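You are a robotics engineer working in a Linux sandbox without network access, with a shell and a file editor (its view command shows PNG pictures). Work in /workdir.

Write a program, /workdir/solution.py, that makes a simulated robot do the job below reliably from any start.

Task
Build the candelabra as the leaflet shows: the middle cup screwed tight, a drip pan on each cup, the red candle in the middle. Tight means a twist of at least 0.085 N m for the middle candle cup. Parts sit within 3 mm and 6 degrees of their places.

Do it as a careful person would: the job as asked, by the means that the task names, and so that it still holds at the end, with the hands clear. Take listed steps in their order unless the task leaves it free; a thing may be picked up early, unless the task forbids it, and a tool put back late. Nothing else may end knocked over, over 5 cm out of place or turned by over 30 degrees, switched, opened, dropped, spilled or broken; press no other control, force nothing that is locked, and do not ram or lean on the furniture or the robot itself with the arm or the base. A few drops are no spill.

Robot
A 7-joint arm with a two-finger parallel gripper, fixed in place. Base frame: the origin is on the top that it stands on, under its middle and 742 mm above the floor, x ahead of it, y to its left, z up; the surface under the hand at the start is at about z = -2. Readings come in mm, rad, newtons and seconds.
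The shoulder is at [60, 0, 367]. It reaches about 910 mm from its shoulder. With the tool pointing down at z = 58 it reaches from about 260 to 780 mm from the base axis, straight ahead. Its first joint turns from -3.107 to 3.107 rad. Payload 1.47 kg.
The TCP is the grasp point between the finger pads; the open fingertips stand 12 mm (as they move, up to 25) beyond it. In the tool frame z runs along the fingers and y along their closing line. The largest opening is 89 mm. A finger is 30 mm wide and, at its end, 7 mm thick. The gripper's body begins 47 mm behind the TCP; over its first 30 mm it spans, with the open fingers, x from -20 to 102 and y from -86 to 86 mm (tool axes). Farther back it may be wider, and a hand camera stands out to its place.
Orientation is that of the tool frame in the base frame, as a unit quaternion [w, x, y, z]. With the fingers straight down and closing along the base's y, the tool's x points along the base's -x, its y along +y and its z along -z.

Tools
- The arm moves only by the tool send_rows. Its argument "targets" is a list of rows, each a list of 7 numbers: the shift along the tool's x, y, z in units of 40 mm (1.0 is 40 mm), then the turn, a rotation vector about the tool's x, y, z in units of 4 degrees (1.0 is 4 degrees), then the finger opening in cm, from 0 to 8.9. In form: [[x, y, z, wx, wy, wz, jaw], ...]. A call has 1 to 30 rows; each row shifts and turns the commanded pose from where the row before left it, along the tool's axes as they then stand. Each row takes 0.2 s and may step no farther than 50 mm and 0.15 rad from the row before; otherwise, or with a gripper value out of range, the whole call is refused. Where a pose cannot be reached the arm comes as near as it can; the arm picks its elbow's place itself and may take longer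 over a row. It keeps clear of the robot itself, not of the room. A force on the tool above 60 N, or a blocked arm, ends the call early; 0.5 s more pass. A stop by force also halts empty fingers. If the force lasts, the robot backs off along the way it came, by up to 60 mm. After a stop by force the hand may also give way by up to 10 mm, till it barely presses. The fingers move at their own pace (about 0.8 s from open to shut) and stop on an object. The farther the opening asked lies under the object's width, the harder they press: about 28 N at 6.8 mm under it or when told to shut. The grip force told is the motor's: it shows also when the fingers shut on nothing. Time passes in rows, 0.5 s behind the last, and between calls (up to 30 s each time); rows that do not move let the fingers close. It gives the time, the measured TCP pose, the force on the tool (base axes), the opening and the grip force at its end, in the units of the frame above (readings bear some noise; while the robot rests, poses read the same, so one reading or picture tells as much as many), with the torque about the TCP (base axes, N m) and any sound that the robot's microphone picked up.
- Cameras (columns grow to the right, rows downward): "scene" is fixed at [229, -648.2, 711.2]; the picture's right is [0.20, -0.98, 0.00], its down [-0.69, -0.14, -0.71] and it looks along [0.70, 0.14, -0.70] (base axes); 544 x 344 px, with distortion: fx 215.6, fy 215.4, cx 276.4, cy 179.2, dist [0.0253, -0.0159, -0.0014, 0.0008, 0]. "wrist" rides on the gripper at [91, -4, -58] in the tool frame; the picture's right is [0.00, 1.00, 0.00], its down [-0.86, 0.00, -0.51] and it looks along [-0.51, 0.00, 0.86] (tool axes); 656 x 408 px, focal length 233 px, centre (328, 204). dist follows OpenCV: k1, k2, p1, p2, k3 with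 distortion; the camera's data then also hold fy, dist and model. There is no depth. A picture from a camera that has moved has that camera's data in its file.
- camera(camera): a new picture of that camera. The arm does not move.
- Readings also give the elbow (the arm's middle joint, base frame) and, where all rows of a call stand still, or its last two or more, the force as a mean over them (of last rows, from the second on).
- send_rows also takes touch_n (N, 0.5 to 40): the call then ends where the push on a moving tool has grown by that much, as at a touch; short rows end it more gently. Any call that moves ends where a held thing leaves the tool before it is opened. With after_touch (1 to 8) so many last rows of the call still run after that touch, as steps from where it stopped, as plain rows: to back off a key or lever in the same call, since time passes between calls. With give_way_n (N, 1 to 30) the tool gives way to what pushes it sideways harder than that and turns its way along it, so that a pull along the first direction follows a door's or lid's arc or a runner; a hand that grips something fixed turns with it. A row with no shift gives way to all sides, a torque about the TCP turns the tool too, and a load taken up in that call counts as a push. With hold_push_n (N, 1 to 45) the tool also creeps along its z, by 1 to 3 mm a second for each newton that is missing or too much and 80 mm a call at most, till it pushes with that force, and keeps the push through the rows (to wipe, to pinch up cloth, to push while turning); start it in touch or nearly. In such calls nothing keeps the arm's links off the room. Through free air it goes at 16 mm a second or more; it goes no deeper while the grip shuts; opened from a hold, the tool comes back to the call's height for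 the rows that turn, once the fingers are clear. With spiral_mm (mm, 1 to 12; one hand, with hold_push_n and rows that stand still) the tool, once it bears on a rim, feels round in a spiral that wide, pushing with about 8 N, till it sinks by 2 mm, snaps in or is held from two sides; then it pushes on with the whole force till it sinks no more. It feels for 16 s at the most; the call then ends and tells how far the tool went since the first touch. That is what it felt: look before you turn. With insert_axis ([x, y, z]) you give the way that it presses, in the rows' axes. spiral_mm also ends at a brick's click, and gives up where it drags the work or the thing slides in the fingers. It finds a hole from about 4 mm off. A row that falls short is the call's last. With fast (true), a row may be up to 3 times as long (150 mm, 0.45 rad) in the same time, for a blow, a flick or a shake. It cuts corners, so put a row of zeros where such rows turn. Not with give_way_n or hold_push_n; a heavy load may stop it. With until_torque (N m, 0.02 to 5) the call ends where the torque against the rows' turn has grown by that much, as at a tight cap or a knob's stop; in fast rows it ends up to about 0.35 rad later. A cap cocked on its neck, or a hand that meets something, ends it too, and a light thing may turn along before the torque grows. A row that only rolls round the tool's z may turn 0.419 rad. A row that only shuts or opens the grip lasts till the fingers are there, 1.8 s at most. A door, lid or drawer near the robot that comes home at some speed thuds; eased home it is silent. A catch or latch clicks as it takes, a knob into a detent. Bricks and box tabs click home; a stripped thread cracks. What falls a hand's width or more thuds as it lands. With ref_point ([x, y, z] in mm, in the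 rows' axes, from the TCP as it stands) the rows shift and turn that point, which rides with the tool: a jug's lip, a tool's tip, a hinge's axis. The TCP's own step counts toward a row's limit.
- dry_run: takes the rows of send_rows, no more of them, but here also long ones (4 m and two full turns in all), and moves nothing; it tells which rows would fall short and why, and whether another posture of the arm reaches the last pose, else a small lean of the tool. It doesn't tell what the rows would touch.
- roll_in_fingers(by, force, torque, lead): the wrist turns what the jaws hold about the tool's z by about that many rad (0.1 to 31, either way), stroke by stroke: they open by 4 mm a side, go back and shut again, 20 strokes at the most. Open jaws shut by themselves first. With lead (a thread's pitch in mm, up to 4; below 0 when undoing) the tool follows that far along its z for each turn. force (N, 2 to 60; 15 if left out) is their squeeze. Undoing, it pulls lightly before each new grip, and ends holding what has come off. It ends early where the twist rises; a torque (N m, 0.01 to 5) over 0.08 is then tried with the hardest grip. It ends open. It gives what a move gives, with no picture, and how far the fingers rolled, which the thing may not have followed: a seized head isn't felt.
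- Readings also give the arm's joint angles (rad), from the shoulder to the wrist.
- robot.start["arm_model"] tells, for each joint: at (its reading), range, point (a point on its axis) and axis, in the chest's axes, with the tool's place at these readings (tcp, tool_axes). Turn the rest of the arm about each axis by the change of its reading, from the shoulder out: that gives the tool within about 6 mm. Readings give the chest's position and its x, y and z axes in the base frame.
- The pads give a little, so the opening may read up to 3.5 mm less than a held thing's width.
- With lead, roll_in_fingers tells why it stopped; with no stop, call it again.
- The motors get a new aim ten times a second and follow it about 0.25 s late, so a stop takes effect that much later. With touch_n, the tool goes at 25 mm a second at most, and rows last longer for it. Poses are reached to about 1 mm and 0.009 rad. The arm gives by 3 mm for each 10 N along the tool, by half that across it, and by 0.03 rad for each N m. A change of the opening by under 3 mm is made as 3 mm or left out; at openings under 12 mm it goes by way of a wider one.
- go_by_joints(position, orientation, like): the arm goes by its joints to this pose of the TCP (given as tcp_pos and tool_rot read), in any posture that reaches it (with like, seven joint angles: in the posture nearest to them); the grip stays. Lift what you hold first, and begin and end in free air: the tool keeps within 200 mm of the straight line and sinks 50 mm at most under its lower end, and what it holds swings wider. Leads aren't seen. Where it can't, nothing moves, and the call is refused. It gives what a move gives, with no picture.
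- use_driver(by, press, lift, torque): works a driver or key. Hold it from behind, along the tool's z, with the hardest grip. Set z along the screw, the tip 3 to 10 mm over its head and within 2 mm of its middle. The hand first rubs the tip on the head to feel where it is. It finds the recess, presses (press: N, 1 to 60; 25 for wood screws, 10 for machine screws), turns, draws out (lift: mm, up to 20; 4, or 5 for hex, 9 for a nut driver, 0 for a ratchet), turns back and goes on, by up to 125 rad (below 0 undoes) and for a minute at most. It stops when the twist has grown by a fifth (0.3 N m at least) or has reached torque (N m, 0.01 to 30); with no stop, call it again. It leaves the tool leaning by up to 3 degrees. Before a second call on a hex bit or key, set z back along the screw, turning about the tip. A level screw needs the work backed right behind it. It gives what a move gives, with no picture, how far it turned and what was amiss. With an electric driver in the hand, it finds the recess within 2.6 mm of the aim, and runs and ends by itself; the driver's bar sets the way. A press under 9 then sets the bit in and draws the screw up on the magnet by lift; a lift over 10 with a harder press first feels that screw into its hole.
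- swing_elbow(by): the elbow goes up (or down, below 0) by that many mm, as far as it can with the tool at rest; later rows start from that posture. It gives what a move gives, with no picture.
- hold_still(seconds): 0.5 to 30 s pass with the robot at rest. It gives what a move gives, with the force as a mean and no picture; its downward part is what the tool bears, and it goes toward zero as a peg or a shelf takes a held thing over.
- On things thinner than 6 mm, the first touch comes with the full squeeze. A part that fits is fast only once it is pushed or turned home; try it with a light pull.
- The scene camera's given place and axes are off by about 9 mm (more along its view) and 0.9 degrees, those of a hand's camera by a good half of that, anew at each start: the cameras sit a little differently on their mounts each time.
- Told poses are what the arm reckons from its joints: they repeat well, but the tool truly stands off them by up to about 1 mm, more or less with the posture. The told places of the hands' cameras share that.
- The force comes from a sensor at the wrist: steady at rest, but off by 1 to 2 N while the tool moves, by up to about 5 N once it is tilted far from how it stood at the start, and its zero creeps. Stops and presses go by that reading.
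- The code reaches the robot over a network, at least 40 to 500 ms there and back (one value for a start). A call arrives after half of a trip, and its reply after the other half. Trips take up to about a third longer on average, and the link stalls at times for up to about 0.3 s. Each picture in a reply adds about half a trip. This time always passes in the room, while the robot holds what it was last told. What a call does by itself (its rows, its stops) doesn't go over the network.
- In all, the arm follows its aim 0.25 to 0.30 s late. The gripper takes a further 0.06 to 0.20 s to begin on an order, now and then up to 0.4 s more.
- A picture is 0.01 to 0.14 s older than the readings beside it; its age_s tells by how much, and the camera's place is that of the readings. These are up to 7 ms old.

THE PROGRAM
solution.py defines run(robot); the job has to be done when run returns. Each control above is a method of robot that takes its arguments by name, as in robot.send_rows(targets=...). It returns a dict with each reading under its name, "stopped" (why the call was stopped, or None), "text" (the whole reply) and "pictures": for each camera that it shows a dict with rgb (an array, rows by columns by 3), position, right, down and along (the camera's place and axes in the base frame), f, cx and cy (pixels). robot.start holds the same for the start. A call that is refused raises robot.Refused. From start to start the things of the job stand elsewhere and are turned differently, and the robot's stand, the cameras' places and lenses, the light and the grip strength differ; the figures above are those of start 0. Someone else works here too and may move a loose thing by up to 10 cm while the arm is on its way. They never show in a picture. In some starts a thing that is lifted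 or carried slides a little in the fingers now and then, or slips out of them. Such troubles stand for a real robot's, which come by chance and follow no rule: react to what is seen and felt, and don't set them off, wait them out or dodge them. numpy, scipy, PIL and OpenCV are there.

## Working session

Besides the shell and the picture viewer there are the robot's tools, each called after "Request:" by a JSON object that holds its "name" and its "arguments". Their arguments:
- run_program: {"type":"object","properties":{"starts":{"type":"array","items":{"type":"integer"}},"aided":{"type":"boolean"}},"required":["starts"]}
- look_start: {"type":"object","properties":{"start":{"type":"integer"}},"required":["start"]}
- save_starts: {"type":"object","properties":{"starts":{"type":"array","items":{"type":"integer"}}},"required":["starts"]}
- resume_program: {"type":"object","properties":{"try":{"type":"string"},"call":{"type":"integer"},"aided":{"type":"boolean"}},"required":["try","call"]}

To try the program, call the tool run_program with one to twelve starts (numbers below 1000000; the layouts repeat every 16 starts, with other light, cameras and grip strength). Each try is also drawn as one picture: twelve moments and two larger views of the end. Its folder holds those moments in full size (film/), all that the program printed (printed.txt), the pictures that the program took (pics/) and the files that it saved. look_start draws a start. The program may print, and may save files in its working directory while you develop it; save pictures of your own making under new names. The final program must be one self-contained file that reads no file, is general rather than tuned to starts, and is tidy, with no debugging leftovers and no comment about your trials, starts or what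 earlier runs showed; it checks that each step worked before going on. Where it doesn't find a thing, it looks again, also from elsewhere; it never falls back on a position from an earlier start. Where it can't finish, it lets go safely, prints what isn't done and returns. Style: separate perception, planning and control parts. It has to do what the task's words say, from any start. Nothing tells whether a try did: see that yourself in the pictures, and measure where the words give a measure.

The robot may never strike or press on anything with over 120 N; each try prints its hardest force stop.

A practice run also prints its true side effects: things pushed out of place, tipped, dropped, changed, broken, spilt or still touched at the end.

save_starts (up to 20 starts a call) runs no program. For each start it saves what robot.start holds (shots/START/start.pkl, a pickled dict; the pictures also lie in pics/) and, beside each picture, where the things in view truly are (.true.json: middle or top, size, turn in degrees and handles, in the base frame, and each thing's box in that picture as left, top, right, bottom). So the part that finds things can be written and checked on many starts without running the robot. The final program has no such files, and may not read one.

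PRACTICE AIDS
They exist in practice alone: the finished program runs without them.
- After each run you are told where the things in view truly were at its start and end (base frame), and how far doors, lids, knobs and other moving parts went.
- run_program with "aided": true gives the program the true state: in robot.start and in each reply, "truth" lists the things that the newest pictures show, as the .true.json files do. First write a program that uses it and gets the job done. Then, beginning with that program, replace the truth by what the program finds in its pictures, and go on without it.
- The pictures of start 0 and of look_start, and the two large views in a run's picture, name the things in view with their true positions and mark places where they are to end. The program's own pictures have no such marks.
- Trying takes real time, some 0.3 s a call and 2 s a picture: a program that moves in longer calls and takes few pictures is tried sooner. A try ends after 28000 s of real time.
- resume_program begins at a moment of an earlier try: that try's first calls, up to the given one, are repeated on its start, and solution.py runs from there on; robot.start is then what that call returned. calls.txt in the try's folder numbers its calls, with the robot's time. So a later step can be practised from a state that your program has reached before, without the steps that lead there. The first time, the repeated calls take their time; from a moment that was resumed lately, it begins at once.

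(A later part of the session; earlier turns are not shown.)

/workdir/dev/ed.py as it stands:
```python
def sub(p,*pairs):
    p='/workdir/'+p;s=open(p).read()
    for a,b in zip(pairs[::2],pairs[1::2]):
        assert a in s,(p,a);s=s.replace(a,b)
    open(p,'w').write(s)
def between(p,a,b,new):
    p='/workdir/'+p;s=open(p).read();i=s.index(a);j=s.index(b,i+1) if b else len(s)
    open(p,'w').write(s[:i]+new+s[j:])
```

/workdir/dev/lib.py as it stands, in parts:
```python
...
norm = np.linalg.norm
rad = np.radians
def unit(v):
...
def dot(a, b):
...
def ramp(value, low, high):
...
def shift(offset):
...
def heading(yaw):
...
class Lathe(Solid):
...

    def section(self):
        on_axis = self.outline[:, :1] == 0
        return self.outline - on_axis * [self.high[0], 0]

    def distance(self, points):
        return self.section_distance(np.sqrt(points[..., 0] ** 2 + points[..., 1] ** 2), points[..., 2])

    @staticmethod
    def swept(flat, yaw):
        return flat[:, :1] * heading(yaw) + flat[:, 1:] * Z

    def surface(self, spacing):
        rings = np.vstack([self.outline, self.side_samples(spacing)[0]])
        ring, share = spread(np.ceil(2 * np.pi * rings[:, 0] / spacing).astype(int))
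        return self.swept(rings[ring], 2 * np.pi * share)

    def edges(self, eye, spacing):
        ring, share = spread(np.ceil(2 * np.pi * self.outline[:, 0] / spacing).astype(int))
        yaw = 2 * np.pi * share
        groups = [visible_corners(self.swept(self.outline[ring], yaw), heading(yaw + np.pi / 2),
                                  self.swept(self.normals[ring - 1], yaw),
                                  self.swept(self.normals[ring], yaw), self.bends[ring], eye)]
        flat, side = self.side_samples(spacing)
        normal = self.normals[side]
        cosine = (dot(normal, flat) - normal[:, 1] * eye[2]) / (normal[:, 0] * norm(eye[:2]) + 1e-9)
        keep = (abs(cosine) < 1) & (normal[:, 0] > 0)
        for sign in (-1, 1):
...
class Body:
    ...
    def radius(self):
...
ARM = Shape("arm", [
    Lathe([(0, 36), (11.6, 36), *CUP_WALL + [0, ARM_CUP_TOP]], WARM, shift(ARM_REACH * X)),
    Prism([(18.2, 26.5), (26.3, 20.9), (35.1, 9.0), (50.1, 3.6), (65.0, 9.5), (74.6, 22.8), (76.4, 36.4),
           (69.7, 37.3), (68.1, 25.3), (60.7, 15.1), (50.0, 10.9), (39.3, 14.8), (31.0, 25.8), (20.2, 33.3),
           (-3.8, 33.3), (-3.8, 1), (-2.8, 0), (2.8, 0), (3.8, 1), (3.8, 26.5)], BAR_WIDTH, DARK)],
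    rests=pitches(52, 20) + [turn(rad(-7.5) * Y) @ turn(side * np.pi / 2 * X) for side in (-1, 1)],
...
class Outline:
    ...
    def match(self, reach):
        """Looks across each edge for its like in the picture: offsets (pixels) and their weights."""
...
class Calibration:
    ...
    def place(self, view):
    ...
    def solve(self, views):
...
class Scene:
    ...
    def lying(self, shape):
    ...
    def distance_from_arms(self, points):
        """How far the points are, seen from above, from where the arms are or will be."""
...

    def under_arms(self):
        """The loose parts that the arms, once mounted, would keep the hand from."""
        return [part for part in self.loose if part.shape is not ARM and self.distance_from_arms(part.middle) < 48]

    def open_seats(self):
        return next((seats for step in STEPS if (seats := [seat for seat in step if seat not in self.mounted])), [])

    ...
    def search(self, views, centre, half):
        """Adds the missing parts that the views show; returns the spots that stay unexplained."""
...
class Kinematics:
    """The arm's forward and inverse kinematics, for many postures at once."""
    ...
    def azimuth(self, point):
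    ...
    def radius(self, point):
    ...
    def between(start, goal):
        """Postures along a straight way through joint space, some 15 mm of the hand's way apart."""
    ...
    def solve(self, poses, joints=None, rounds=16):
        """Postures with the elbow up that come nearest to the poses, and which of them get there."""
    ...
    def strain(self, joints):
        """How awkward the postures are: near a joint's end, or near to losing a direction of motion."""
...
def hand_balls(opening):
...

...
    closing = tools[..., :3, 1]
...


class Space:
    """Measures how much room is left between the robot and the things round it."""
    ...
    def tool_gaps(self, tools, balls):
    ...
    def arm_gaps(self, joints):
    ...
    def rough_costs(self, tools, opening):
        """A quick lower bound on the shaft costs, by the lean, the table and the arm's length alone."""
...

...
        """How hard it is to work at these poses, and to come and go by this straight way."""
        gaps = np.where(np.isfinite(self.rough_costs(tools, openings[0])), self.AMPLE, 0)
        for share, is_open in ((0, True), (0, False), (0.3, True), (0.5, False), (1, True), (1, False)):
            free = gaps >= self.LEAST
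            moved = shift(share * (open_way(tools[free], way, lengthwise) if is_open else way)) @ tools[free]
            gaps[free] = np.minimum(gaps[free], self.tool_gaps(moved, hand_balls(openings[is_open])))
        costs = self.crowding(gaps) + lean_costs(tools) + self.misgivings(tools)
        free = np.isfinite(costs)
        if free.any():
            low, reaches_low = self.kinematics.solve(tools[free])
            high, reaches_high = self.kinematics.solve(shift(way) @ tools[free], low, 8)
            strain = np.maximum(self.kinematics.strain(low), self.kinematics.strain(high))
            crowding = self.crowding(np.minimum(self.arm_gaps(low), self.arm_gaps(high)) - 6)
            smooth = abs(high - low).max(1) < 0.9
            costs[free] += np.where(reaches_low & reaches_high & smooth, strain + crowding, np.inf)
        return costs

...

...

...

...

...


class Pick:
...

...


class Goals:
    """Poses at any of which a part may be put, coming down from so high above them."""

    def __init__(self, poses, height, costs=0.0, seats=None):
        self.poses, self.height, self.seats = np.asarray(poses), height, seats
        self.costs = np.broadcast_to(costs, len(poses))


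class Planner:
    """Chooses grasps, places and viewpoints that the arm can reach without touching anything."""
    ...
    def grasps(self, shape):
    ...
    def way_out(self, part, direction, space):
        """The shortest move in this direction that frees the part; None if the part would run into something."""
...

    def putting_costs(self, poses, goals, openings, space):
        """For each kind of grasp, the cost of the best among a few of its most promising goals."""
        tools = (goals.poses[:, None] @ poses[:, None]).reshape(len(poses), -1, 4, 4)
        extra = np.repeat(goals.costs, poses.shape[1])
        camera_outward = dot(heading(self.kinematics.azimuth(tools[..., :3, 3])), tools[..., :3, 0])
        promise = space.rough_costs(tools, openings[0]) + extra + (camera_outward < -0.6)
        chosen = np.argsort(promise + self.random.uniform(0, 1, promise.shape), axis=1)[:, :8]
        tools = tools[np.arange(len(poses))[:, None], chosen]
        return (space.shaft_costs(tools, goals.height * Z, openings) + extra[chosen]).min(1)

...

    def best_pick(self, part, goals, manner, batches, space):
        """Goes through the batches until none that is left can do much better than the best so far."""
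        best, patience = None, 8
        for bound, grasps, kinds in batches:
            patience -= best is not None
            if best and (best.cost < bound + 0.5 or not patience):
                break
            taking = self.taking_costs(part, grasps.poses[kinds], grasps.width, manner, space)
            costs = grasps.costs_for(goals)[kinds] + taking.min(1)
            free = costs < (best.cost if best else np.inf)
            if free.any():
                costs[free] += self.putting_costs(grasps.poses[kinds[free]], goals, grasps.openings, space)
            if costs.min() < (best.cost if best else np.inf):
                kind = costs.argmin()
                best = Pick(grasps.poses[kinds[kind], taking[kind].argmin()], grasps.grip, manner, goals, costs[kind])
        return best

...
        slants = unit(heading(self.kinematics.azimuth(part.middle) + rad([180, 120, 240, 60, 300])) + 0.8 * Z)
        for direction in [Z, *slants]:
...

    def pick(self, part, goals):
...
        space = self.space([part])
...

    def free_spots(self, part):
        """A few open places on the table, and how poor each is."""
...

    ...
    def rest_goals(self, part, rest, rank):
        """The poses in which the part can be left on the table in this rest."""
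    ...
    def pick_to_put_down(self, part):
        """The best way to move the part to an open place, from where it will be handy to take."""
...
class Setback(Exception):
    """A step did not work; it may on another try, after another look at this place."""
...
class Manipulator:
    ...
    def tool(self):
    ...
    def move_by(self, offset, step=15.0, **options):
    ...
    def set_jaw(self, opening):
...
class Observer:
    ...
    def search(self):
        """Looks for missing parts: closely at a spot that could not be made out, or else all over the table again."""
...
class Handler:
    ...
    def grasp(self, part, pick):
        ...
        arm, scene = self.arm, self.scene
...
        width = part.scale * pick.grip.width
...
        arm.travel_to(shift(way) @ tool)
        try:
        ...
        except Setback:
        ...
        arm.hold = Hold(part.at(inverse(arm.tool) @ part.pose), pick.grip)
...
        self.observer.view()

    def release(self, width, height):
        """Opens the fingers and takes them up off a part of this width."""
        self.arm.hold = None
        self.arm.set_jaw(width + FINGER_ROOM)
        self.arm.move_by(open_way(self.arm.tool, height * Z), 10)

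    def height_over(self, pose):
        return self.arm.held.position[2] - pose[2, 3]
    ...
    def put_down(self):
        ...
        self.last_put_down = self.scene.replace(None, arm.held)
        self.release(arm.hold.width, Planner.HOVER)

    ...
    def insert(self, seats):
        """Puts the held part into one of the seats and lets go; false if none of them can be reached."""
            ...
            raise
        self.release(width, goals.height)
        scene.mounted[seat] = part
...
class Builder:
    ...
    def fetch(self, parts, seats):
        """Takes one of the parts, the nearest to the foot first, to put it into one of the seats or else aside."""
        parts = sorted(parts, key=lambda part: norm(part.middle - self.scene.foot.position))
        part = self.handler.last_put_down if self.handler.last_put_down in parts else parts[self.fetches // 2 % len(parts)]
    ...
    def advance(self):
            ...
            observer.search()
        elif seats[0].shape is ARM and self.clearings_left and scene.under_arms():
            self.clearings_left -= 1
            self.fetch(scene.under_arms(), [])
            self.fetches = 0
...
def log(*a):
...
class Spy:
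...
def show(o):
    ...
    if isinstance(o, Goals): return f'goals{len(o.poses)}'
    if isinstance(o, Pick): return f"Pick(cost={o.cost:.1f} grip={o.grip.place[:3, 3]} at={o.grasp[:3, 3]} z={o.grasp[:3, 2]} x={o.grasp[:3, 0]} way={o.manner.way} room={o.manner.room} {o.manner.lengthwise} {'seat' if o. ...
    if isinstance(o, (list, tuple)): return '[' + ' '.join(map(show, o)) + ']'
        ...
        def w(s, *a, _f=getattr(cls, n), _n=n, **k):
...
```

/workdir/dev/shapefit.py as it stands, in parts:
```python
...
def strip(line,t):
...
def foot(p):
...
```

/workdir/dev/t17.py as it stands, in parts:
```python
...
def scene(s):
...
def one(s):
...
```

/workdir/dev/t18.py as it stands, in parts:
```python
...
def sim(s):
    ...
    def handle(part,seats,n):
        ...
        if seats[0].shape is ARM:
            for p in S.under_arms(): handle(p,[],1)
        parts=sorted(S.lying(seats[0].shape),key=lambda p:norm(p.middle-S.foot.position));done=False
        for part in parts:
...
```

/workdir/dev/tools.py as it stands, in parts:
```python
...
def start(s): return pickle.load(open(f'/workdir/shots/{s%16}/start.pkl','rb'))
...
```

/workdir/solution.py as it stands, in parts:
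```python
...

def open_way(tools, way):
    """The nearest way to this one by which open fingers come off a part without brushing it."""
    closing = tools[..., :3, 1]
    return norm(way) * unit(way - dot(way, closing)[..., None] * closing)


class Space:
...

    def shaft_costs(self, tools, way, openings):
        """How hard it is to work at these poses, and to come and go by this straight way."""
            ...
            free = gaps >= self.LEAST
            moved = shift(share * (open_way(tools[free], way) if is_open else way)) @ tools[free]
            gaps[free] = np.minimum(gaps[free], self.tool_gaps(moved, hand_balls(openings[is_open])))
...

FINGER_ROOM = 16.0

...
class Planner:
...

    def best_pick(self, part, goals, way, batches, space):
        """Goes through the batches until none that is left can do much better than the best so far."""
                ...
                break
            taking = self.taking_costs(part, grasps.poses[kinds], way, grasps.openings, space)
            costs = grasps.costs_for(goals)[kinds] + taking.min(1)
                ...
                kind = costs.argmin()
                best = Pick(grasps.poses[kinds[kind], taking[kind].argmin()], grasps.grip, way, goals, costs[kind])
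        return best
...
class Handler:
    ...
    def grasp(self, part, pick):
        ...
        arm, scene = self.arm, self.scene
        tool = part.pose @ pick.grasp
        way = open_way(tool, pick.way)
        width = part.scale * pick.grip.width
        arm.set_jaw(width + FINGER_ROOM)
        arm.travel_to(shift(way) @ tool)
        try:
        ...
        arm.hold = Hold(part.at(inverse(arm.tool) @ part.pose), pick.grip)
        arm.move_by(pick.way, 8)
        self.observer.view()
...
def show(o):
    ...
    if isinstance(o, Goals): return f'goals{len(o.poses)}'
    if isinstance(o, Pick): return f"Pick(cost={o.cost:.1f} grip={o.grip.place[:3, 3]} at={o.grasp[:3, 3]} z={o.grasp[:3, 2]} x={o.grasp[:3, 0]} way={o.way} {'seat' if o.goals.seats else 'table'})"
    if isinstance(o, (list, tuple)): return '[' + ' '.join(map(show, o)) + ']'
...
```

View /workdir/dev/a.png

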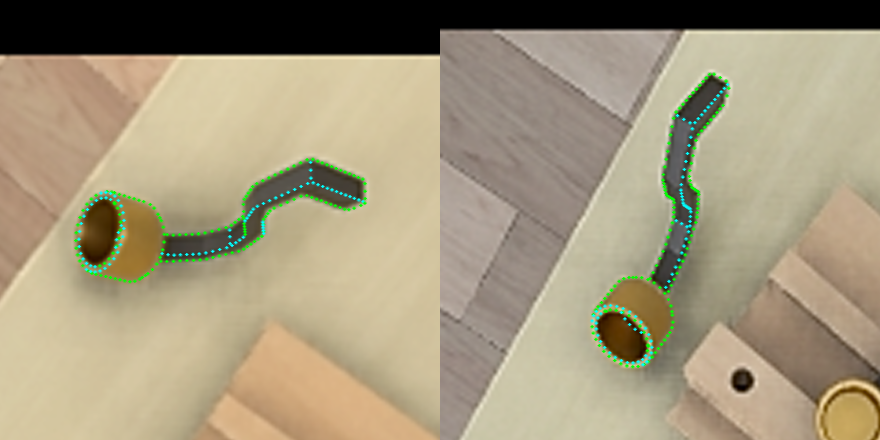

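```bash
cd /workdir && python3 - <<'E'
import sys;sys.path.insert(0,'dev')
from ed import *
sub('src/42_space.py','''def open_way(tools, way):
    """The nearest way to this one by which open fingers come off a part without brushing it."""
    closing = tools[..., :3, 1]
    return norm(way) * unit(way - dot(way, closing)[..., None] * closing)
''','''def open_way(tools, way, lengthwise=False):
    """A way by which open fingers come off a part without brushing it: the nearest to this one, or along themselves."""
    closing = tools[..., :3, 1]
    return norm(way) * unit(-tools[..., :3, 2] if lengthwise else way - dot(way, closing)[..., None] * closing)
''','def shaft_costs(self, tools, way, openings):','def shaft_costs(self, tools, way, openings, lengthwise=False):',
'open_way(tools[free], way) if is_open','open_way(tools[free], way, lengthwise) if is_open')
between('src/44_grasps.py','class Pick','class Goals','''class Manner:
    """How the fingers come to a part: with so much room, lengthwise or by the way by which they take it out."""

    def __init__(self, way, room, lengthwise):
        self.way, self.room, self.lengthwise = way, room, lengthwise


class Pick:
    """How to take a part: the tool's pose in the part's frame, the manner, and where the part can then go."""

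    def __init__(self, grasp, grip, manner, goals, cost):
        self.grasp, self.grip, self.manner, self.goals, self.cost = grasp, grip, manner, goals, cost


''')
between('src/44_grasps.py','    @staticmethod\n    def taking_costs','    def putting_costs','''    @staticmethod
    def taking_costs(part, poses, width, manner, space):
        tools, opening = part.pose @ poses, width + manner.room
        costs = space.shaft_costs(tools, manner.way, (width, opening), manner.lengthwise) + 2 * (manner.room < FINGER_ROOM)
        alone = Space(space.kinematics, -np.inf, [part])
        for length in (8, 20, 35):
            free = np.isfinite(costs)
            nearly = shift(open_way(tools[free], length * unit(manner.way), manner.lengthwise)) @ tools[free]
            costs[free] += np.where(alone.tool_gaps(nearly, hand_balls(opening)) < 0.2 * manner.room, np.inf, 0)
        return costs

''')
sub('src/44_grasps.py','FINGER_ROOM = 16.0','FINGER_ROOM, SCANT_ROOM = 16.0, 7.0',
'def best_pick(self, part, goals, way, batches, space)','def best_pick(self, part, goals, manner, batches, space)',
'self.taking_costs(part, grasps.poses[kinds], way, grasps.openings, space)','self.taking_costs(part, grasps.poses[kinds], grasps.width, manner, space)',
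'grasps.grip, way, goals, costs[kind]','grasps.grip, manner, goals, costs[kind]')
between('src/44_grasps.py','    def pick(self','    def free_spots','''    def manners(self, part, space):
        """The manners in which the part might be taken, the plainest first."""
        slants = unit(heading(self.kinematics.azimuth(part.middle) + rad([180, 120, 240, 60, 300])) + 0.8 * Z)
        for direction in [Z, *slants]:
            if (way := self.way_out(part, direction, space)) is not None:
                for room, lengthwise in itertools.product((FINGER_ROOM, SCANT_ROOM), (False, True)):
                    yield Manner(way, room, lengthwise)

    def pick(self, part, goals):
        """A good way to take the part so that it can be put at one of the goals; None if there is none."""
        space = self.space([part])
        batches = self.batches(part, goals, space)[:60]
        manners = itertools.islice(self.manners(part, space), 2 if goals.seats else 8)
        return next(filter(None, (self.best_pick(part, goals, manner, batches, space) for manner in manners)), None)

''')
sub('src/54_handler.py','''        tool = part.pose @ pick.grasp
        way = open_way(tool, pick.way)
        width = part.scale * pick.grip.width
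        arm.set_jaw(width + FINGER_ROOM)
''','''        tool, manner = part.pose @ pick.grasp, pick.manner
        way = open_way(tool, manner.way, manner.lengthwise)
        width = part.scale * pick.grip.width
        arm.set_jaw(width + manner.room)
''','''                arm.set_jaw(width + FINGER_ROOM)
                raise Setback(f"the fingers missed''','''                arm.set_jaw(width + manner.room)
                raise Setback(f"the fingers missed''','arm.move_by(pick.way, 8)','arm.move_by(manner.way, 8)')
sub('dev/debug.py','way={o.way}','way={o.manner.way} room={o.manner.room} {o.manner.lengthwise}')
E
dev/build.sh dev/lib.py dev/debug.py; cd dev; timeout 560 python3 t18.py 2>&1 | tail -30
```

```text
1 arm53:3.3 arm53:3.3 arm53>(9) arm20:1.9 arm52>(11) arm20:1.9 coll>(16) coll:3.0 cup85>(7) cpu=16/2
0 pan>(2) arm53>(7) arm52:2.1 arm52>(11) arm52:2.1 arm91>(26) arm90c:5.0 arm53>(8) arm52:2.2 coll:2.6 cup84>(6) pan:2.9 pan>(11) cpu=22/5
3 arm52>(9) arm20:2.1 arm52:3.0 armc:1.8 arm53>(15) arm20:2.1 coll:3.0 cup85>(5) cpu=15/4
2 coll>(3) cup84>(5) arm53>(9) arm20:2.0 arm21:2.3 arm90>(15) arm20:1.9 arm53>(10) arm20:2.0 coll:3.1 cup86>(6) cpu=21/4
4 arm53>(9) arm20:2.0 arm53>(9) arm52:2.7 arm53:NONE arm53>(15) arm52:2.9 arm53:NONE FAIL coll:2.9 cup85>(4) cpu=22/4
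5 coll>(3) pan>(2) arm53>(9) arm20:1.8 arm53>(9) arm20:1.9 arm52>(9) arm20:1.9 arm53>(43) arm52>(9) arm20:2.0 coll:3.2 cup85>(5) cpu=24/4
6 cup85>(5) arm53:3.1 arm9c:3.3 arm53>(9) arm20:1.9 arm52>(18) arm20:2.0 coll:3.3 cup86>(5) cpu=15/2
8 pan>(2) pan>(2) arm53:3.5 arm53>(7) arm52:2.1 arm53>(8) arm52:2.2 arm53>(11) arm52:2.3 coll:2.8 cup85>(7) cpu=22/3
9 arm52>(9) arm20:1.9 arm53>(9) arm20:1.9 arm52:4.4 arm89>(26) arm90c:5.3 coll:3.2 cup86>(40) cup86>(5) cpu=20/5
10 arm20c:2.7 arm53:2.5 arm90>(15) arm20:2.1 arm53>(10) arm52:3.1 coll:2.9 cup85>(5) cpu=14/2
11 arm53>(9) arm20:2.0 armc:1.8 arm53:3.0 arm52>(10) arm20:2.1 coll:2.8 cup85>(8) cpu=16/4
12 pan>(2) arm52>(11) arm20:2.0 arm52>(10) arm20:2.0 arm53>(9) arm20:2.1 arm21>(14) arm20:2.1 coll:3.3 cup85>(5) cpu=23/4
13 pan>(2) arm53>(9) arm20:2.0 arm52>(9) arm20:2.0 arm91c:5.6 arm20c:3.8 coll:2.9 cup85>(4) cpu=19/4
14 coll>(2) cup84>(3) arm90>(26) arm90c:5.0 arm53:3.9 arm53>(7) arm52:2.1 arm53>(12) arm52:2.1 cup86>(4) pan:4.5 cpu=21/4
15 pan>(2) arm21c:3.5 arm53>(10) arm20:2.1 arm53:2.9 arm53>(11) arm20:2.1 coll:2.9 cup85>(39) cup86>(4) cpu=18/2
```

```bash
cd /workdir/dev; cat > t19.py <<'E'
from t17 import *
lib.log=lambda *a:0
for s in (4,):
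    S=scene(s);K=Kinematics(start(s));P=Planner(K,S)
    p=max(S.lying(ARM),key=lambda p:K.radius(p.middle));S.loose=[b for b in S.loose if b.shape is not ARM or b is p]
    sp=P.space([p])
    for g in P.grasps(ARM):
        T=(p.pose@g.poses)[:,0];r=np.isfinite(sp.rough_costs(T,g.width))
        if not r.any(): continue
        T=T[r];q,ok=K.solve(T);h,okh=K.solve(shift(60*Z)@T,q,8)
        for i in np.flatnonzero(ok)[:4]:
            print(g.grip.place[:3,3],'armgap',sp.arm_gaps(q[i:i+1]),'dq',(h-q)[i],'strain',K.strain(q[i:i+1]),[P.taking_costs(p,g.poses[r][i:i+1],g.width,m,sp)[0,0].round(1) for m in list(P.manners(p,sp))[:8]],'q',q[i])
    print([len(P.batches(p,P.rest_goals(p,r,0),sp)) for r in ARM.rests])
E
timeout 200 python3 t19.py
```

```text
[33.   0.  17.6] armgap [-17.9] dq [ 0.01 -0.23  0.03  0.26 -0.   -0.03 -0.03] strain [0.23] [np.float64(inf), np.float64(inf), np.float64(inf), np.float64(inf), np.float64(inf), np.float64(inf), np.float64(inf), np.float64(inf)] q [-0.26  1.59 -0.17  0.76  0.05 -0.1  -0.2 ]
[33.   0.  17.6] armgap [-21.95] dq [ 0.01 -0.23  0.03  0.25 -0.   -0.03 -0.03] strain [0.19] [np.float64(inf), np.float64(inf), np.float64(inf), np.float64(inf), np.float64(inf), np.float64(inf), np.float64(inf), np.float64(inf)] q [-0.27  1.58 -0.16  0.78  0.07 -0.12 -0.21]
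[33.   0.  17.6] armgap [21.7] dq [ 0.01 -0.22  0.02  0.24 -0.04 -0.02  0.01] strain [0.55] [np.float64(inf), np.float64(1.7), np.float64(inf), np.float64(3.7), np.float64(1.7), np.float64(1.7), np.float64(3.7), np.float64(3.7)] q [-0.28  1.55 -0.15  0.69 -0.18  0.17  0.01]
[ 0.  0. 17.] armgap [25.] dq [-0.01 -0.24  0.16  0.23 -0.25  0.02  0.06] strain [1.31] [np.float64(inf), np.float64(inf), np.float64(inf), np.float64(inf), np.float64(inf), np.float64(inf), np.float64(inf), np.float64(inf)] q [-0.12  1.6  -0.51  0.6  -1.01  0.42 -2.41]
[ 0.  0. 17.] armgap [-12.13] dq [ 0.08 -0.18  0.13  0.21 -0.05 -0.07 -0.14] strain [0.48] [np.float64(inf), np.float64(inf), np.float64(inf), np.float64(inf), np.float64(inf), np.float64(inf), np.float64(inf), np.float64(inf)] q [ 0.11  1.83 -1.27  0.85  0.12 -0.02 -2.73]
[ 0.  0. 17.] armgap [-13.21] dq [ 0.09 -0.18  0.13  0.22 -0.05 -0.08 -0.13] strain [0.46] [np.float64(inf), np.float64(inf), np.float64(inf), np.float64(inf), np.float64(inf), np.float64(inf), np.float64(inf), np.float64(inf)] q [ 0.09  1.83 -1.27  0.82  0.06 -0.01 -2.69]
[ 0.  0. 17.] armgap [-14.52] dq [ 0.1  -0.18  0.12  0.24 -0.08 -0.09 -0.09] strain [0.56] [np.float64(inf), np.float64(inf), np.float64(inf), np.float64(inf), np.float64(inf), np.float64(inf), np.float64(inf), np.float64(inf)] q [ 0.05  1.83 -1.27  0.76 -0.04  0.02 -2.61]
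[ 0.  0. 17.] armgap [-12.17] dq [ 0.08 -0.18  0.13  0.21 -0.05 -0.07 -0.14] strain [0.33] [np.float64(inf), np.float64(inf), np.float64(inf), np.float64(inf), np.float64(inf), np.float64(inf), np.float64(inf), np.float64(inf)] q [ 0.11  1.83 -1.27  0.85  0.12 -0.02  0.41]
[ 0.  0. 17.] armgap [-13.25] dq [ 0.09 -0.18  0.13  0.22 -0.05 -0.08 -0.13] strain [0.34] [np.float64(inf), np.float64(inf), np.float64(inf), np.float64(inf), np.float64(inf), np.float64(inf), np.float64(inf), np.float64(inf)] q [ 0.09  1.83 -1.27  0.82  0.07 -0.01  0.45]
[ 0.  0. 17.] armgap [-14.57] dq [ 0.1  -0.18  0.12  0.24 -0.07 -0.09 -0.09] strain [0.46] [np.float64(inf), np.float64(inf), np.float64(inf), np.float64(inf), np.float64(inf), np.float64(inf), np.float64(inf), np.float64(inf)] q [ 0.05  1.83 -1.27  0.76 -0.04  0.02  0.53]
[ 0.  0. 17.] armgap [-13.9] dq [ 0.11 -0.19  0.1   0.27 -0.14 -0.1  -0.01] strain [0.95] [np.float64(inf), np.float64(inf), np.float64(inf), np.float64(inf), np.float64(inf), np.float64(inf), np.float64(inf), np.float64(inf)] q [-0.01  1.81 -1.23  0.66 -0.21  0.06  0.64]
[4, 2, 0, 0]
```

```bash
cd /workdir && python3 - <<'E'
import sys;sys.path.insert(0,'dev')
from ed import *
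between('src/44_grasps.py','    @staticmethod\n    def taking_costs','    def putting_costs','''    def brushes(self, part, tools, width, manner):
        """Whether the open fingers would brush the part on their way to or from these poses."""
        alone, way = Space(self.kinematics, -np.inf, [part]), open_way(tools, unit(manner.way), manner.lengthwise)
        gaps = [alone.tool_gaps(shift(length * way) @ tools, hand_balls(width + manner.room)) for length in (8, 20, 35)]
        return np.min(gaps, 0) < 0.2 * manner.room

    def way_off(self, part, tool, width, height):
        """The move by which the opened fingers leave a part."""
        return open_way(tool, height * Z, self.brushes(part, tool[None], width, Manner(Z, FINGER_ROOM, False))[0])

    def taking_costs(self, part, poses, width, manner, space):
        tools = part.pose @ poses
        costs = space.shaft_costs(tools, manner.way, (width, width + manner.room), manner.lengthwise)
        free = np.isfinite(costs)
        costs[free] += np.where(self.brushes(part, tools[free], width, manner), np.inf, 2 * (manner.room < FINGER_ROOM))
        return costs

''')
sub('src/44_grasps.py','promise.shape), axis=1)[:, :8]','promise.shape), axis=1)[:, :max(8, 160 // len(poses))]')
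between('src/54_handler.py','    def release','    def height_over','''    def release(self, part, width, height):
        """Opens the fingers and takes them off a part that they hold at this width."""
        self.arm.hold = None
        self.arm.set_jaw(width + FINGER_ROOM)
        self.arm.move_by(self.planner.way_off(part, self.arm.tool, width, height), 10)

''')
sub('src/54_handler.py','self.release(arm.hold.width, Planner.HOVER)','self.release(arm.held, arm.hold.width, Planner.HOVER)','self.release(width, goals.height)','self.release(part, width, goals.height)')
E
dev/build.sh dev/lib.py dev/debug.py; dev/build.sh solution.py dev/debug.py; cd dev; timeout 560 python3 t18.py 4 5 9 15 2>&1 | tail -30
```

```text
4 arm53>(9) arm20:2.0 arm53>(9) arm52:2.7 arm53:NONE arm53>(15) arm52:2.9 arm53:NONE FAIL coll:2.8 cup85>(4) cpu=26/5
5 coll>(3) pan>(2) arm53>(9) arm20:1.8 arm53>(9) arm20:1.9 arm52>(9) arm20:1.9 arm53>(43) arm52>(9) arm20:2.0 coll:3.2 cup85>(5) cpu=27/4
15 pan>(2) arm21c:3.5 arm53>(10) arm20:2.1 arm53:2.9 arm53>(11) arm20:2.1 coll:2.9 cup85>(39) cup86>(4) cpu=19/2
9 arm52>(9) arm20:1.9 arm53>(9) arm20:1.9 arm52:4.4 arm89>(26) arm90c:5.3 coll:3.2 cup86>(40) cup86>(5) cpu=23/5
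```

```bash
cd /workdir/dev; cat > t19.py <<'E'
from t17 import *
lib.log=lambda *a:0
for s in (4,):
    S=scene(s);K=Kinematics(start(s));P=Planner(K,S);A=sorted(S.lying(ARM),key=lambda p:-K.radius(p.middle));L=S.loose
    for p in A[:2]:
        S.loose=[b for b in L if b.shape is not ARM or b is p];sp=P.space([p])
        print(p.middle,show(P.pick_to_put_down(p)))
    for g in P.grasps(ARM):
        T=(p.pose@g.poses)[:,0];r=np.isfinite(sp.rough_costs(T,g.width))
        if not r.any(): continue
        T=T[r];q,ok=K.solve(T)
        if ok.any(): print(g.grip.place[:3,3],ok.sum(),'armgap',sp.arm_gaps(q[ok]).max().round(),'tool',sp.tool_gaps(T[ok],hand_balls(g.width+16)).max().round(),sp.tool_gaps(T[ok],hand_balls(g.width+7)).max().round(),q[ok][sp.arm_gaps(q[ok]).argmax()])
E
timeout 200 python3 t19.py; sed -n '/def balls/,/^$/p' ../src/40_kinematics.py; sed -n '/^class Kinematics/,/def links/p' ../src/40_kinematics.py | head -40
```

```text
[ 868.09 -264.4    27.45] Pick(cost=7.2 grip=[33.   0.  17.6] at=[28.26 21.04 24.86] z=[ 0.46 -0.64 -0.61] x=[-0.39 -0.77  0.51] way=[ 0.  0. 60.] room=16.0 True table)
[ 742.06 -463.98   27.36] Pick(cost=6.8 grip=[33.   0.  17.6] at=[ 28.26 -21.04  24.86] z=[ 0.46  0.64 -0.61] x=[-0.39  0.77  0.51] way=[ 0.  0. 60.] room=16.0 True table)
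[33.   0.  17.6] 1 armgap 25.0 tool 6.0 6.0 [-0.77  1.41  0.29  0.88  0.64  0.35  2.24]
[33.   0.  17.6] 3 armgap 25.0 tool 14.0 16.0 [-0.77  1.41  0.29  0.88  0.64  0.35 -0.9 ]
[ 0.  0. 17.] 9 armgap 25.0 tool -18.0 -18.0 [-0.87  1.49  0.34  0.79  1.27  0.74 -1.08]
[ 0.  0. 17.] 4 armgap 25.0 tool -22.0 -22.0 [-0.87  1.49  0.34  0.79  1.27  0.74  2.06]
[73.  0. 50.] 1 armgap 25.0 tool -1.0 1.0 [-0.57  1.58 -0.14  0.57 -0.39  0.41  1.49]
[73.  0. 50.] 1 armgap 25.0 tool -1.0 1.0 [-0.57  1.58 -0.14  0.57 -0.39  0.41 -1.65]
    def balls(self, joints):
        """Balls that enclose the elbow, the forearm and the wrist: their centres and radii."""
        links = self.links(joints)
        across = np.array([[-1], [0], [1]])
        elbow = self.points[3] + 35 * across * self.axes[3]
        forearm = self.points[4] - np.outer(np.arange(40, 341, 30), self.axes[4])
        wrist = self.points[5] + 45 * across * self.axes[5]
        centres = np.hstack([apply_each(links[3], np.vstack([elbow, forearm])), apply_each(links[4], wrist)])
        return centres, np.repeat([62, 50, 50], [len(elbow), len(forearm), len(wrist)])
class Kinematics:
    """The arm's forward and inverse kinematics, for many postures at once."""

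    LEVER = 200.0
    STRAIGHTEST_ELBOW = 0.56

    def __init__(self, start):
        model = start["arm_model"]
        chest = frame(np.array(start["chest axes"]).T, start["chest position"])
        self.at = np.array(model["at"])
        self.low, self.high = (np.array(model["range"]) + [0.08, -0.08]).T
        self.low[3] = self.STRAIGHTEST_ELBOW
        self.points = apply(chest, np.array(model["point"]))
        self.axes = unit(np.array(model["axis"]) @ chest[:3, :3].T)
        _, tool_y, tool_z = np.array(model["tool_axes"])
        self.tool = chest @ axes_frame(tool_y, tool_z, model["tcp"])
        self.shoulder = self.points[0]
        self.skews = np.cross(np.eye(3), self.axes[:, None])

    def azimuth(self, point):
        return yaw_of(point - self.shoulder)

    def radius(self, point):
        return norm((point - self.shoulder)[..., :2], axis=-1)

    def within_reach(self, tools):
        """Whether the wrist, which can circle the tool's axis, can be within an arm's length of the shoulder."""
        wrist = apply(inverse(self.tool), self.points[5])
        to_shoulder = self.shoulder - tools[..., :3, 3]
        along = dot(to_shoulder, tools[..., :3, 2])
        across = np.sqrt(abs(dot(to_shoulder, to_shoulder) - along ** 2))
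        length = norm(self.points[[0, 5]] - self.points[3], axis=1).sum()
        return np.hypot(along - wrist[2], across - norm(wrist[:2])) < length - 2

    def links(self, joints):
```

```bash
cd /workdir && python3 - <<'E'
import sys;sys.path.insert(0,'dev')
from ed import *
between('src/36_scene.py','    def under_arms','    def open_seats','')
sub('src/44_grasps.py','''    def free_spots(self, part):''','''    def room_beside_arms(self, part):
        """How far the mounted arms will be from the part and from the hand, which leans back to reach a far one."""
        lean = 170 * ramp(self.kinematics.radius(part.middle), 720, 850) * heading(self.kinematics.azimuth(part.middle))
        return self.scene.distance_from_arms(np.linspace(part.middle, part.middle - lean, 8)).min()

    def under_arms(self):
        """The loose parts that the mounted arms would keep the hand from, but for the arm that goes in first."""
        first = min(self.scene.lying(ARM), key=self.room_beside_arms)
        return [part for part in self.scene.loose if part is not first and self.room_beside_arms(part) < 48]

    def free_spots(self, part):''')
sub('src/56_builder.py','''        """Takes one of the parts, the nearest to the foot first, to put it into one of the seats or else aside."""
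        parts = sorted(parts, key=lambda part: norm(part.middle - self.scene.foot.position))''','''        """Takes one of the parts, the most hemmed in first, to put it into one of the seats or else aside."""
        parts = sorted(parts, key=self.planner.room_beside_arms)''','''self.clearings_left and scene.under_arms():
            self.clearings_left -= 1
            self.fetch(scene.under_arms(), [])''','''self.clearings_left and (in_the_way := self.planner.under_arms()):
            self.clearings_left -= 1
            self.fetch(in_the_way, [])''')
sub('dev/t18.py','''            for p in S.under_arms(): handle(p,[],1)''','''            for p in P.under_arms() if S.lying(ARM) else []: out.append('*');handle(p,[],1)''','key=lambda p:norm(p.middle-S.foot.position)','key=P.room_beside_arms')
E
dev/build.sh dev/lib.py dev/debug.py; dev/build.sh solution.py dev/debug.py; cd dev; timeout 560 python3 t18.py 2>&1 | tail -30
```

```text
1 arm53:3.3 arm53:3.3 arm52>(11) arm20:1.9 arm53>(8) arm20:1.9 coll>(16) coll:3.0 cup85>(6) cpu=18/2
0 * pan>(2) arm53>(7) arm52:2.1 arm52>(11) arm52:2.1 arm91>(26) arm90c:5.0 arm53>(8) arm52:2.2 coll:2.6 cup84>(5) pan:2.9 pan>(9) cpu=24/5
2 * coll>(3) * cup84>(5) arm53>(9) arm20:2.0 arm90>(15) arm20:1.9 arm21:2.3 arm53>(10) arm20:2.0 coll:3.1 cup86>(5) cpu=22/4
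3 arm52>(9) arm20:2.1 arm53>(15) arm20:2.1 arm52:3.0 armc:1.8 coll:3.0 cup85>(5) cpu=17/4
4 arm53>(9) arm20:2.0 arm53>(15) arm52:2.8 arm53>(15) arm52:2.9 arm53>(9) arm52:2.8 coll:2.8 cup85>(4) cpu=22/4
5 * coll>(3) * pan>(2) arm53>(9) arm20:1.8 arm53>(43) arm52>(9) arm20:1.9 arm53>(9) arm20:1.9 arm52>(9) arm20:2.0 coll:3.2 cup85>(5) cpu=24/4
6 * cup85>(5) arm53:3.1 arm52>(18) arm20:1.9 arm9c:3.3 arm53>(9) arm20:2.0 coll:3.3 cup86>(4) cpu=16/2
8 * pan>(2) * pan>(2) arm53:3.5 arm53>(11) arm52:2.1 arm53>(8) arm52:2.2 arm53>(8) arm52:2.1 coll:2.7 cup85>(6) cpu=24/3
9 arm52>(9) arm20:1.9 arm53>(9) arm20:1.9 arm89>(26) arm90c:5.3 arm52:4.4 coll:3.2 cup86>(40) cup86>(5) cpu=22/5
10 arm90>(15) arm20:2.0 arm53:2.5 arm20c:2.9 arm53>(10) arm52:3.1 coll:2.9 cup85>(4) cpu=16/4
11 arm53>(9) arm20:2.0 armc:1.8 arm52>(10) arm20:2.0 arm53:3.0 coll:2.8 cup85>(8) cpu=17/4
12 * pan>(2) arm52>(11) arm20:2.0 arm21>(14) arm20:2.0 arm52>(10) arm20:2.1 arm53>(9) arm20:2.1 coll:3.2 cup85>(5) cpu=24/4
13 * pan>(2) arm53>(9) arm20:2.0 arm20c:3.6 arm52>(9) arm20:2.1 arm91>(17) arm20:2.2 coll:2.9 cup85>(4) cpu=20/4
14 * coll>(2) * cup84>(3) arm90>(26) arm90c:5.0 arm53:3.9 arm53>(12) arm52:2.1 arm53>(7) arm52:2.1 pan:4.5 cpu=20/4
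15 * pan>(2) arm21c:3.5 arm53>(10) arm20:2.1 arm53:2.9 arm53>(11) arm20:2.1 coll:2.9 cup85>(39) cup86>(4) cpu=18/2
```

```bash
cd /workdir && cat > dev/sum.py <<'E'
import sys,re,glob
full='-f' in sys.argv
for d in sorted(x for a in sys.argv[1:] if a[0]!='-' for x in glob.glob(f'/workdir/runs/{a}*')):
    out=[];lows=[];seat='';mis={};last='';n=0
    for l in open(d+'/log.txt'):
        m=re.match(r'\[(\d+)\] (\S*) ?(.*)',l)
        if not m:
            out.append(l.strip()[:150]) if 'Error' in l or l.startswith('  File') else 0;continue
        n,k,r=int(m[1]),m[2],m[3]
        if k=='===': seat=re.search(r'\[(.*?)\]',r)[1];last=r.split('] ')[-1]
        elif k=='lower' and 'SETBACK' not in r: w=r.split();lows.append(f'{float(w[1]):.1f}'+{'1.5':'','2.8':"'"}.get(w[3],'"'))
        elif 'SETBACK' in r and k in('fetch','deliver','confirm','review','search','find_work'): out.append(f'\n  !{n} {r[8:]} {" ".join(lows)};');lows=[]
        elif k=='insert' and 'SETBACK' not in r:
            out.append(f'{seat.split(" on")[0].split()[-1][:4]}'+(f'@{n}({" ".join(lows)})' if full or len(lows)>2 else '')+('' if 'True' in r else ' UNREACHABLE'));lows=[]
        elif k=='put_down' and 'SETBACK' not in r: out.append('>'+(lows[-1] if abs(float(lows[-1]))>2 else ''));lows=[]
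        elif k=='SEAT':
            m=re.search(r'misfit=(\S+)',r)
            if not m or float(m[1])>.8: out.append(f'[{n} {r[:60]}]')
        elif k in('tighten',) or k=='search' and 'missing' not in r or k=='review': out.append(f'{k}@{n}'+(r[3:] if k=='tighten' else ''))
    print(d.split('/')[-1],n,last,':',' '.join(out))
E
python3 dev/sum.py 022_start7 | head -c 900
```

```text
022_start7 1347 real=1326 cpu=107 : colu hub@148(64.5 63.9 45.0 0.4") > arm arm@298(27.9 28.7 28.8 28.9 27.6 27.2' 26.9' 26.3' 25.7' 25.4' -2.4') [305 second arm 2 None] [308 second arm 3 None] [311 second arm 4 None] 
  !311 the second arm does not sit in its place ; review@323 > > arm arm arm@540(30.2 29.3 29.3 29.0 29.3 27.3 1.3') 
  !569 the fingers missed the collar ; review@583 
  !605 the fingers missed the collar ; review@618 
  !640 the fingers missed the collar ; review@653 
  !672 the collar was moved ; review@686 
  !708 the fingers missed the collar ; review@721 
  !743 the fingers missed the collar ; review@757 
  !779 the fingers missed the collar ; review@793 
  !815 the fingers missed the collar ; review@829 
  !851 the fingers missed the collar ; review@864 
  !886 the fingers missed the collar ; review@899 
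  !922 the fingers missed the collar ; review@936 
  !957 the 
```

Request:
{"name": "run_program", "arguments": {"starts": [0,7,4,6], "aided": true}}

```text
start 0: the program ran to its end; ended at 2762 s after 1245 calls; force stops 0; side effects: none; picture: runs/023_start0/film.png
truly, at the start (base frame, mm): candelabra foot middle [608.0, -259.0, 72.0], turned 98.0 degrees; wooden column middle [750.0, -273.0, 21.0], turned -53.0 degrees; brass hub middle [492.0, -137.0, 14.0], turned 52.0 degrees; candle arm middle [414.0, -546.0, 32.0], turned -28.0 degrees; candle arm middle [427.0, -265.0, 32.0], turned 136.0 degrees; candle arm middle [610.0, -512.0, 32.0], turned -119.0 degrees; candle arm middle [316.0, -330.0, 9.0], turned -24.0 degrees; flanged wooden collar middle [532.0, -56.0, 14.0], turned 117.0 degrees; drip pan middle [646.0, -373.0, 6.0], turned -23.0 degrees; green candle middle [692.0, 51.0, 63.0], turned 101.0 degrees; drip pan middle [827.0, -171.0, 6.0], turned 19.0 degrees; green candle middle [720.0, 92.0, 63.0], turned 177.0 degrees; drip pan middle [883.0, -49.0, 6.0], turned 131.0 degrees; green candle middle [748.0, 133.0, 63.0], turned -75.0 degrees; drip pan middle [710.0, -140.0, 6.0], turned 162.0 degrees; green candle middle [636.0, -31.0, 63.0], turned -93.0 degrees
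truly, at the end (base frame, mm): candelabra foot middle [610.0, -257.0, 72.0], turned 81.0 degrees; wooden column middle [610.0, -257.0, 38.0], turned -49.0 degrees; brass hub middle [610.0, -257.0, 76.0], turned 81.0 degrees; candle arm middle [546.0, -248.0, 96.0], turned 171.0 degrees; candle arm middle [601.0, -322.0, 93.0], turned -99.0 degrees; candle arm middle [675.0, -267.0, 93.0], turned -9.0 degrees; candle arm middle [621.0, -193.0, 96.0], turned 81.0 degrees; flanged wooden collar middle [611.0, -257.0, 117.0], turned 85.0 degrees; drip pan middle [512.0, -243.0, 131.0], turned -29.0 degrees; green candle middle [512.0, -244.0, 167.0], turned 59.0 degrees; drip pan middle [712.0, -274.0, 127.0], turned 8.0 degrees; green candle middle [597.0, -359.0, 163.0], turned 85.0 degrees; drip pan middle [596.0, -358.0, 127.0], turned 156.0 degrees; green candle middle [712.0, -274.0, 163.0], turned -109.0 degrees; drip pan middle [611.0, -257.0, 175.0], turned 150.0 degrees; green candle middle [628.0, -159.0, 167.0], turned -114.0 degrees
Trying again: a part is not where it was.
Trying again: the fingers missed the arm.
The candelabra is built, and each part was seen to sit in its place.

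start 7: the program ran to its end; ended at 2279 s after 1046 calls; force stops 0; side effects: none; picture: runs/023_start7/film.png
truly, at the start (base frame, mm): candelabra foot middle [389.0, 87.0, 61.0], turned -34.0 degrees; wooden column middle [568.0, -151.0, 14.0], turned 153.0 degrees; brass hub middle [545.0, -8.0, 7.0], turned -34.0 degrees; candle arm middle [351.0, -19.0, 24.0], turned 138.0 degrees; candle arm middle [366.0, -376.0, 24.0], turned -114.0 degrees; candle arm middle [186.0, -156.0, 24.0], turned -23.0 degrees; candle arm middle [291.0, -117.0, 33.0], turned -129.0 degrees; flanged wooden collar middle [589.0, -94.0, 7.0], turned -115.0 degrees; drip pan middle [684.0, 1.0, 0.0], turned 3.0 degrees; green candle middle [567.0, 245.0, 52.0], turned 150.0 degrees; drip pan middle [793.0, 182.0, 0.0], turned 13.0 degrees; green candle middle [608.0, 265.0, 52.0], turned -54.0 degrees; drip pan middle [762.0, 291.0, 0.0], turned -125.0 degrees; green candle middle [649.0, 285.0, 52.0], turned -45.0 degrees; drip pan middle [625.0, 144.0, 0.0], turned -162.0 degrees; green candle middle [485.0, 205.0, 52.0], turned -107.0 degrees
truly, at the end (base frame, mm): candelabra foot middle [390.0, 82.0, 61.0], turned 104.0 degrees; wooden column middle [390.0, 82.0, 29.0], turned -36.0 degrees; brass hub middle [390.0, 82.0, 65.0], turned 104.0 degrees; candle arm middle [404.0, 23.0, 80.0], turned -76.0 degrees; candle arm middle [332.0, 67.0, 83.0], turned -166.0 degrees; candle arm middle [376.0, 140.0, 83.0], turned 103.0 degrees; candle arm middle [449.0, 95.0, 80.0], turned 14.0 degrees; flanged wooden collar middle [390.0, 81.0, 102.0], turned -2.0 degrees; drip pan middle [413.0, -10.0, 112.0], turned 2.0 degrees; green candle middle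 [483.0, 102.0, 145.0], turned 123.0 degrees; drip pan middle [390.0, 81.0, 156.0], turned -48.0 degrees; green candle middle [414.0, -11.0, 145.0], turned -96.0 degrees; drip pan middle [300.0, 59.0, 115.0], turned 122.0 degrees; green candle middle [301.0, 59.0, 149.0], turned -132.0 degrees; drip pan middle [369.0, 172.0, 115.0], turned -148.0 degrees; green candle middle [370.0, 171.0, 149.0], turned -103.0 degrees
Trying again: the hub was moved.
Trying again: the middle cup did not screw home.
Trying again: the candelabra is not where it was.
The candelabra is built, and each part was seen to sit in its place.

start 4: the program ran to its end; ended at 2161 s after 1172 calls; force stops 0; side effects: none; picture: runs/023_start4/film.png
truly, at the start (base frame, mm): candelabra foot middle [577.0, -192.0, 64.0], turned 118.0 degrees; wooden column middle [630.0, 32.0, 17.0], turned 107.0 degrees; brass hub middle [527.0, -367.0, 11.0], turned 35.0 degrees; candle arm middle [868.0, -264.0, 27.0], turned 80.0 degrees; candle arm middle [688.0, -123.0, 27.0], turned -75.0 degrees; candle arm middle [629.0, -421.0, 27.0], turned 1.0 degrees; candle arm middle [743.0, -463.0, 27.0], turned -110.0 degrees; flanged wooden collar middle [395.0, -133.0, 11.0], turned 2.0 degrees; drip pan middle [513.0, 37.0, 4.0], turned -127.0 degrees; green candle middle [369.0, 28.0, 55.0], turned -43.0 degrees; drip pan middle [463.0, 108.0, 4.0], turned -135.0 degrees; green candle middle [399.0, -7.0, 55.0], turned -34.0 degrees; drip pan middle [378.0, 208.0, 4.0], turned 124.0 degrees; green candle middle [311.0, 96.0, 55.0], turned 47.0 degrees; drip pan middle [496.0, -304.0, 4.0], turned 152.0 degrees; green candle middle [428.0, -41.0, 55.0], turned 96.0 degrees
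truly, at the end (base frame, mm): candelabra foot middle [575.0, -191.0, 64.0], turned 105.0 degrees; wooden column middle [575.0, -191.0, 33.0], turned 106.0 degrees; brass hub middle [575.0, -191.0, 68.0], turned 15.0 degrees; candle arm middle [633.0, -176.0, 83.0], turned 15.0 degrees; candle arm middle [592.0, -248.0, 83.0], turned -75.0 degrees; candle arm middle [560.0, -134.0, 86.0], turned 105.0 degrees; candle arm middle [519.0, -207.0, 86.0], turned -165.0 degrees; flanged wooden collar middle [576.0, -191.0, 105.0], turned -6.0 degrees; drip pan middle [665.0, -168.0, 114.0], turned -147.0 degrees; green candle middle [553.0, -103.0, 150.0], turned 161.0 degrees; drip pan middle [553.0, -103.0, 118.0], turned -165.0 degrees; green candle middle [602.0, -281.0, 147.0], turned -63.0 degrees; drip pan middle [601.0, -280.0, 114.0], turned 121.0 degrees; green candle middle [666.0, -168.0, 147.0], turned -80.0 degrees; drip pan middle [576.0, -192.0, 158.0], turned 157.0 degrees; green candle middle [488.0, -216.0, 150.0], turned 88.0 degrees
Trying again: the green candle does not bear on its seat.
The candelabra is built, and each part was seen to sit in its place.

start 6: the program ran to its end; ended at 2380 s after 1124 calls; force stops 0; side effects: none; picture: runs/023_start6/film.png
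truly, at the start (base frame, mm): candelabra foot middle [457.0, 360.0, 66.0], turned 69.0 degrees; wooden column middle [573.0, 207.0, 20.0], turned 180.0 degrees; brass hub middle [491.0, 519.0, 14.0], turned -1.0 degrees; candle arm middle [724.0, 519.0, 30.0], turned -176.0 degrees; candle arm middle [730.0, 412.0, 39.0], turned 169.0 degrees; candle arm middle [600.0, 374.0, 30.0], turned -97.0 degrees; candle arm middle [722.0, 230.0, 30.0], turned -1.0 degrees; flanged wooden collar middle [266.0, 353.0, 14.0], turned 71.0 degrees; drip pan middle [336.0, 469.0, 7.0], turned -176.0 degrees; green candle middle [192.0, 260.0, 58.0], turned 1.0 degrees; drip pan middle [247.0, 473.0, 7.0], turned -156.0 degrees; green candle middle [148.0, 260.0, 58.0], turned -159.0 degrees; drip pan middle [58.0, 445.0, 7.0], turned -152.0 degrees; green candle middle [236.0, 259.0, 58.0], turned 174.0 degrees; drip pan middle [387.0, 194.0, 7.0], turned -18.0 degrees; green candle middle [281.0, 258.0, 58.0], turned -29.0 degrees
truly, at the end (base frame, mm): candelabra foot middle [457.0, 360.0, 66.0], turned 62.0 degrees; wooden column middle [457.0, 360.0, 35.0], turned 162.0 degrees; brass hub middle [457.0, 360.0, 70.0], turned 62.0 degrees; candle arm middle [485.0, 411.0, 87.0], turned 62.0 degrees; candle arm middle [406.0, 387.0, 87.0], turned 152.0 degrees; candle arm middle [509.0, 333.0, 85.0], turned -28.0 degrees; candle arm middle [430.0, 308.0, 85.0], turned -118.0 degrees; flanged wooden collar middle [457.0, 360.0, 106.0], turned 30.0 degrees; drip pan middle [378.0, 401.0, 119.0], turned 171.0 degrees; green candle middle [415.0, 278.0, 147.0], turned 61.0 degrees; drip pan middle [415.0, 280.0, 115.0], turned 163.0 degrees; green candle middle [538.0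, 316.0, 147.0], turned 176.0 degrees; drip pan middle [537.0, 317.0, 115.0], turned 168.0 degrees; green candle middle [378.0, 401.0, 151.0], turned -164.0 degrees; drip pan middle [458.0, 361.0, 158.0], turned -1.0 degrees; green candle middle [501.0, 438.0, 151.0], turned -31.0 degrees
Trying again: the drip pan was moved.
The candelabra is built, and each part was seen to sit in its place.
```

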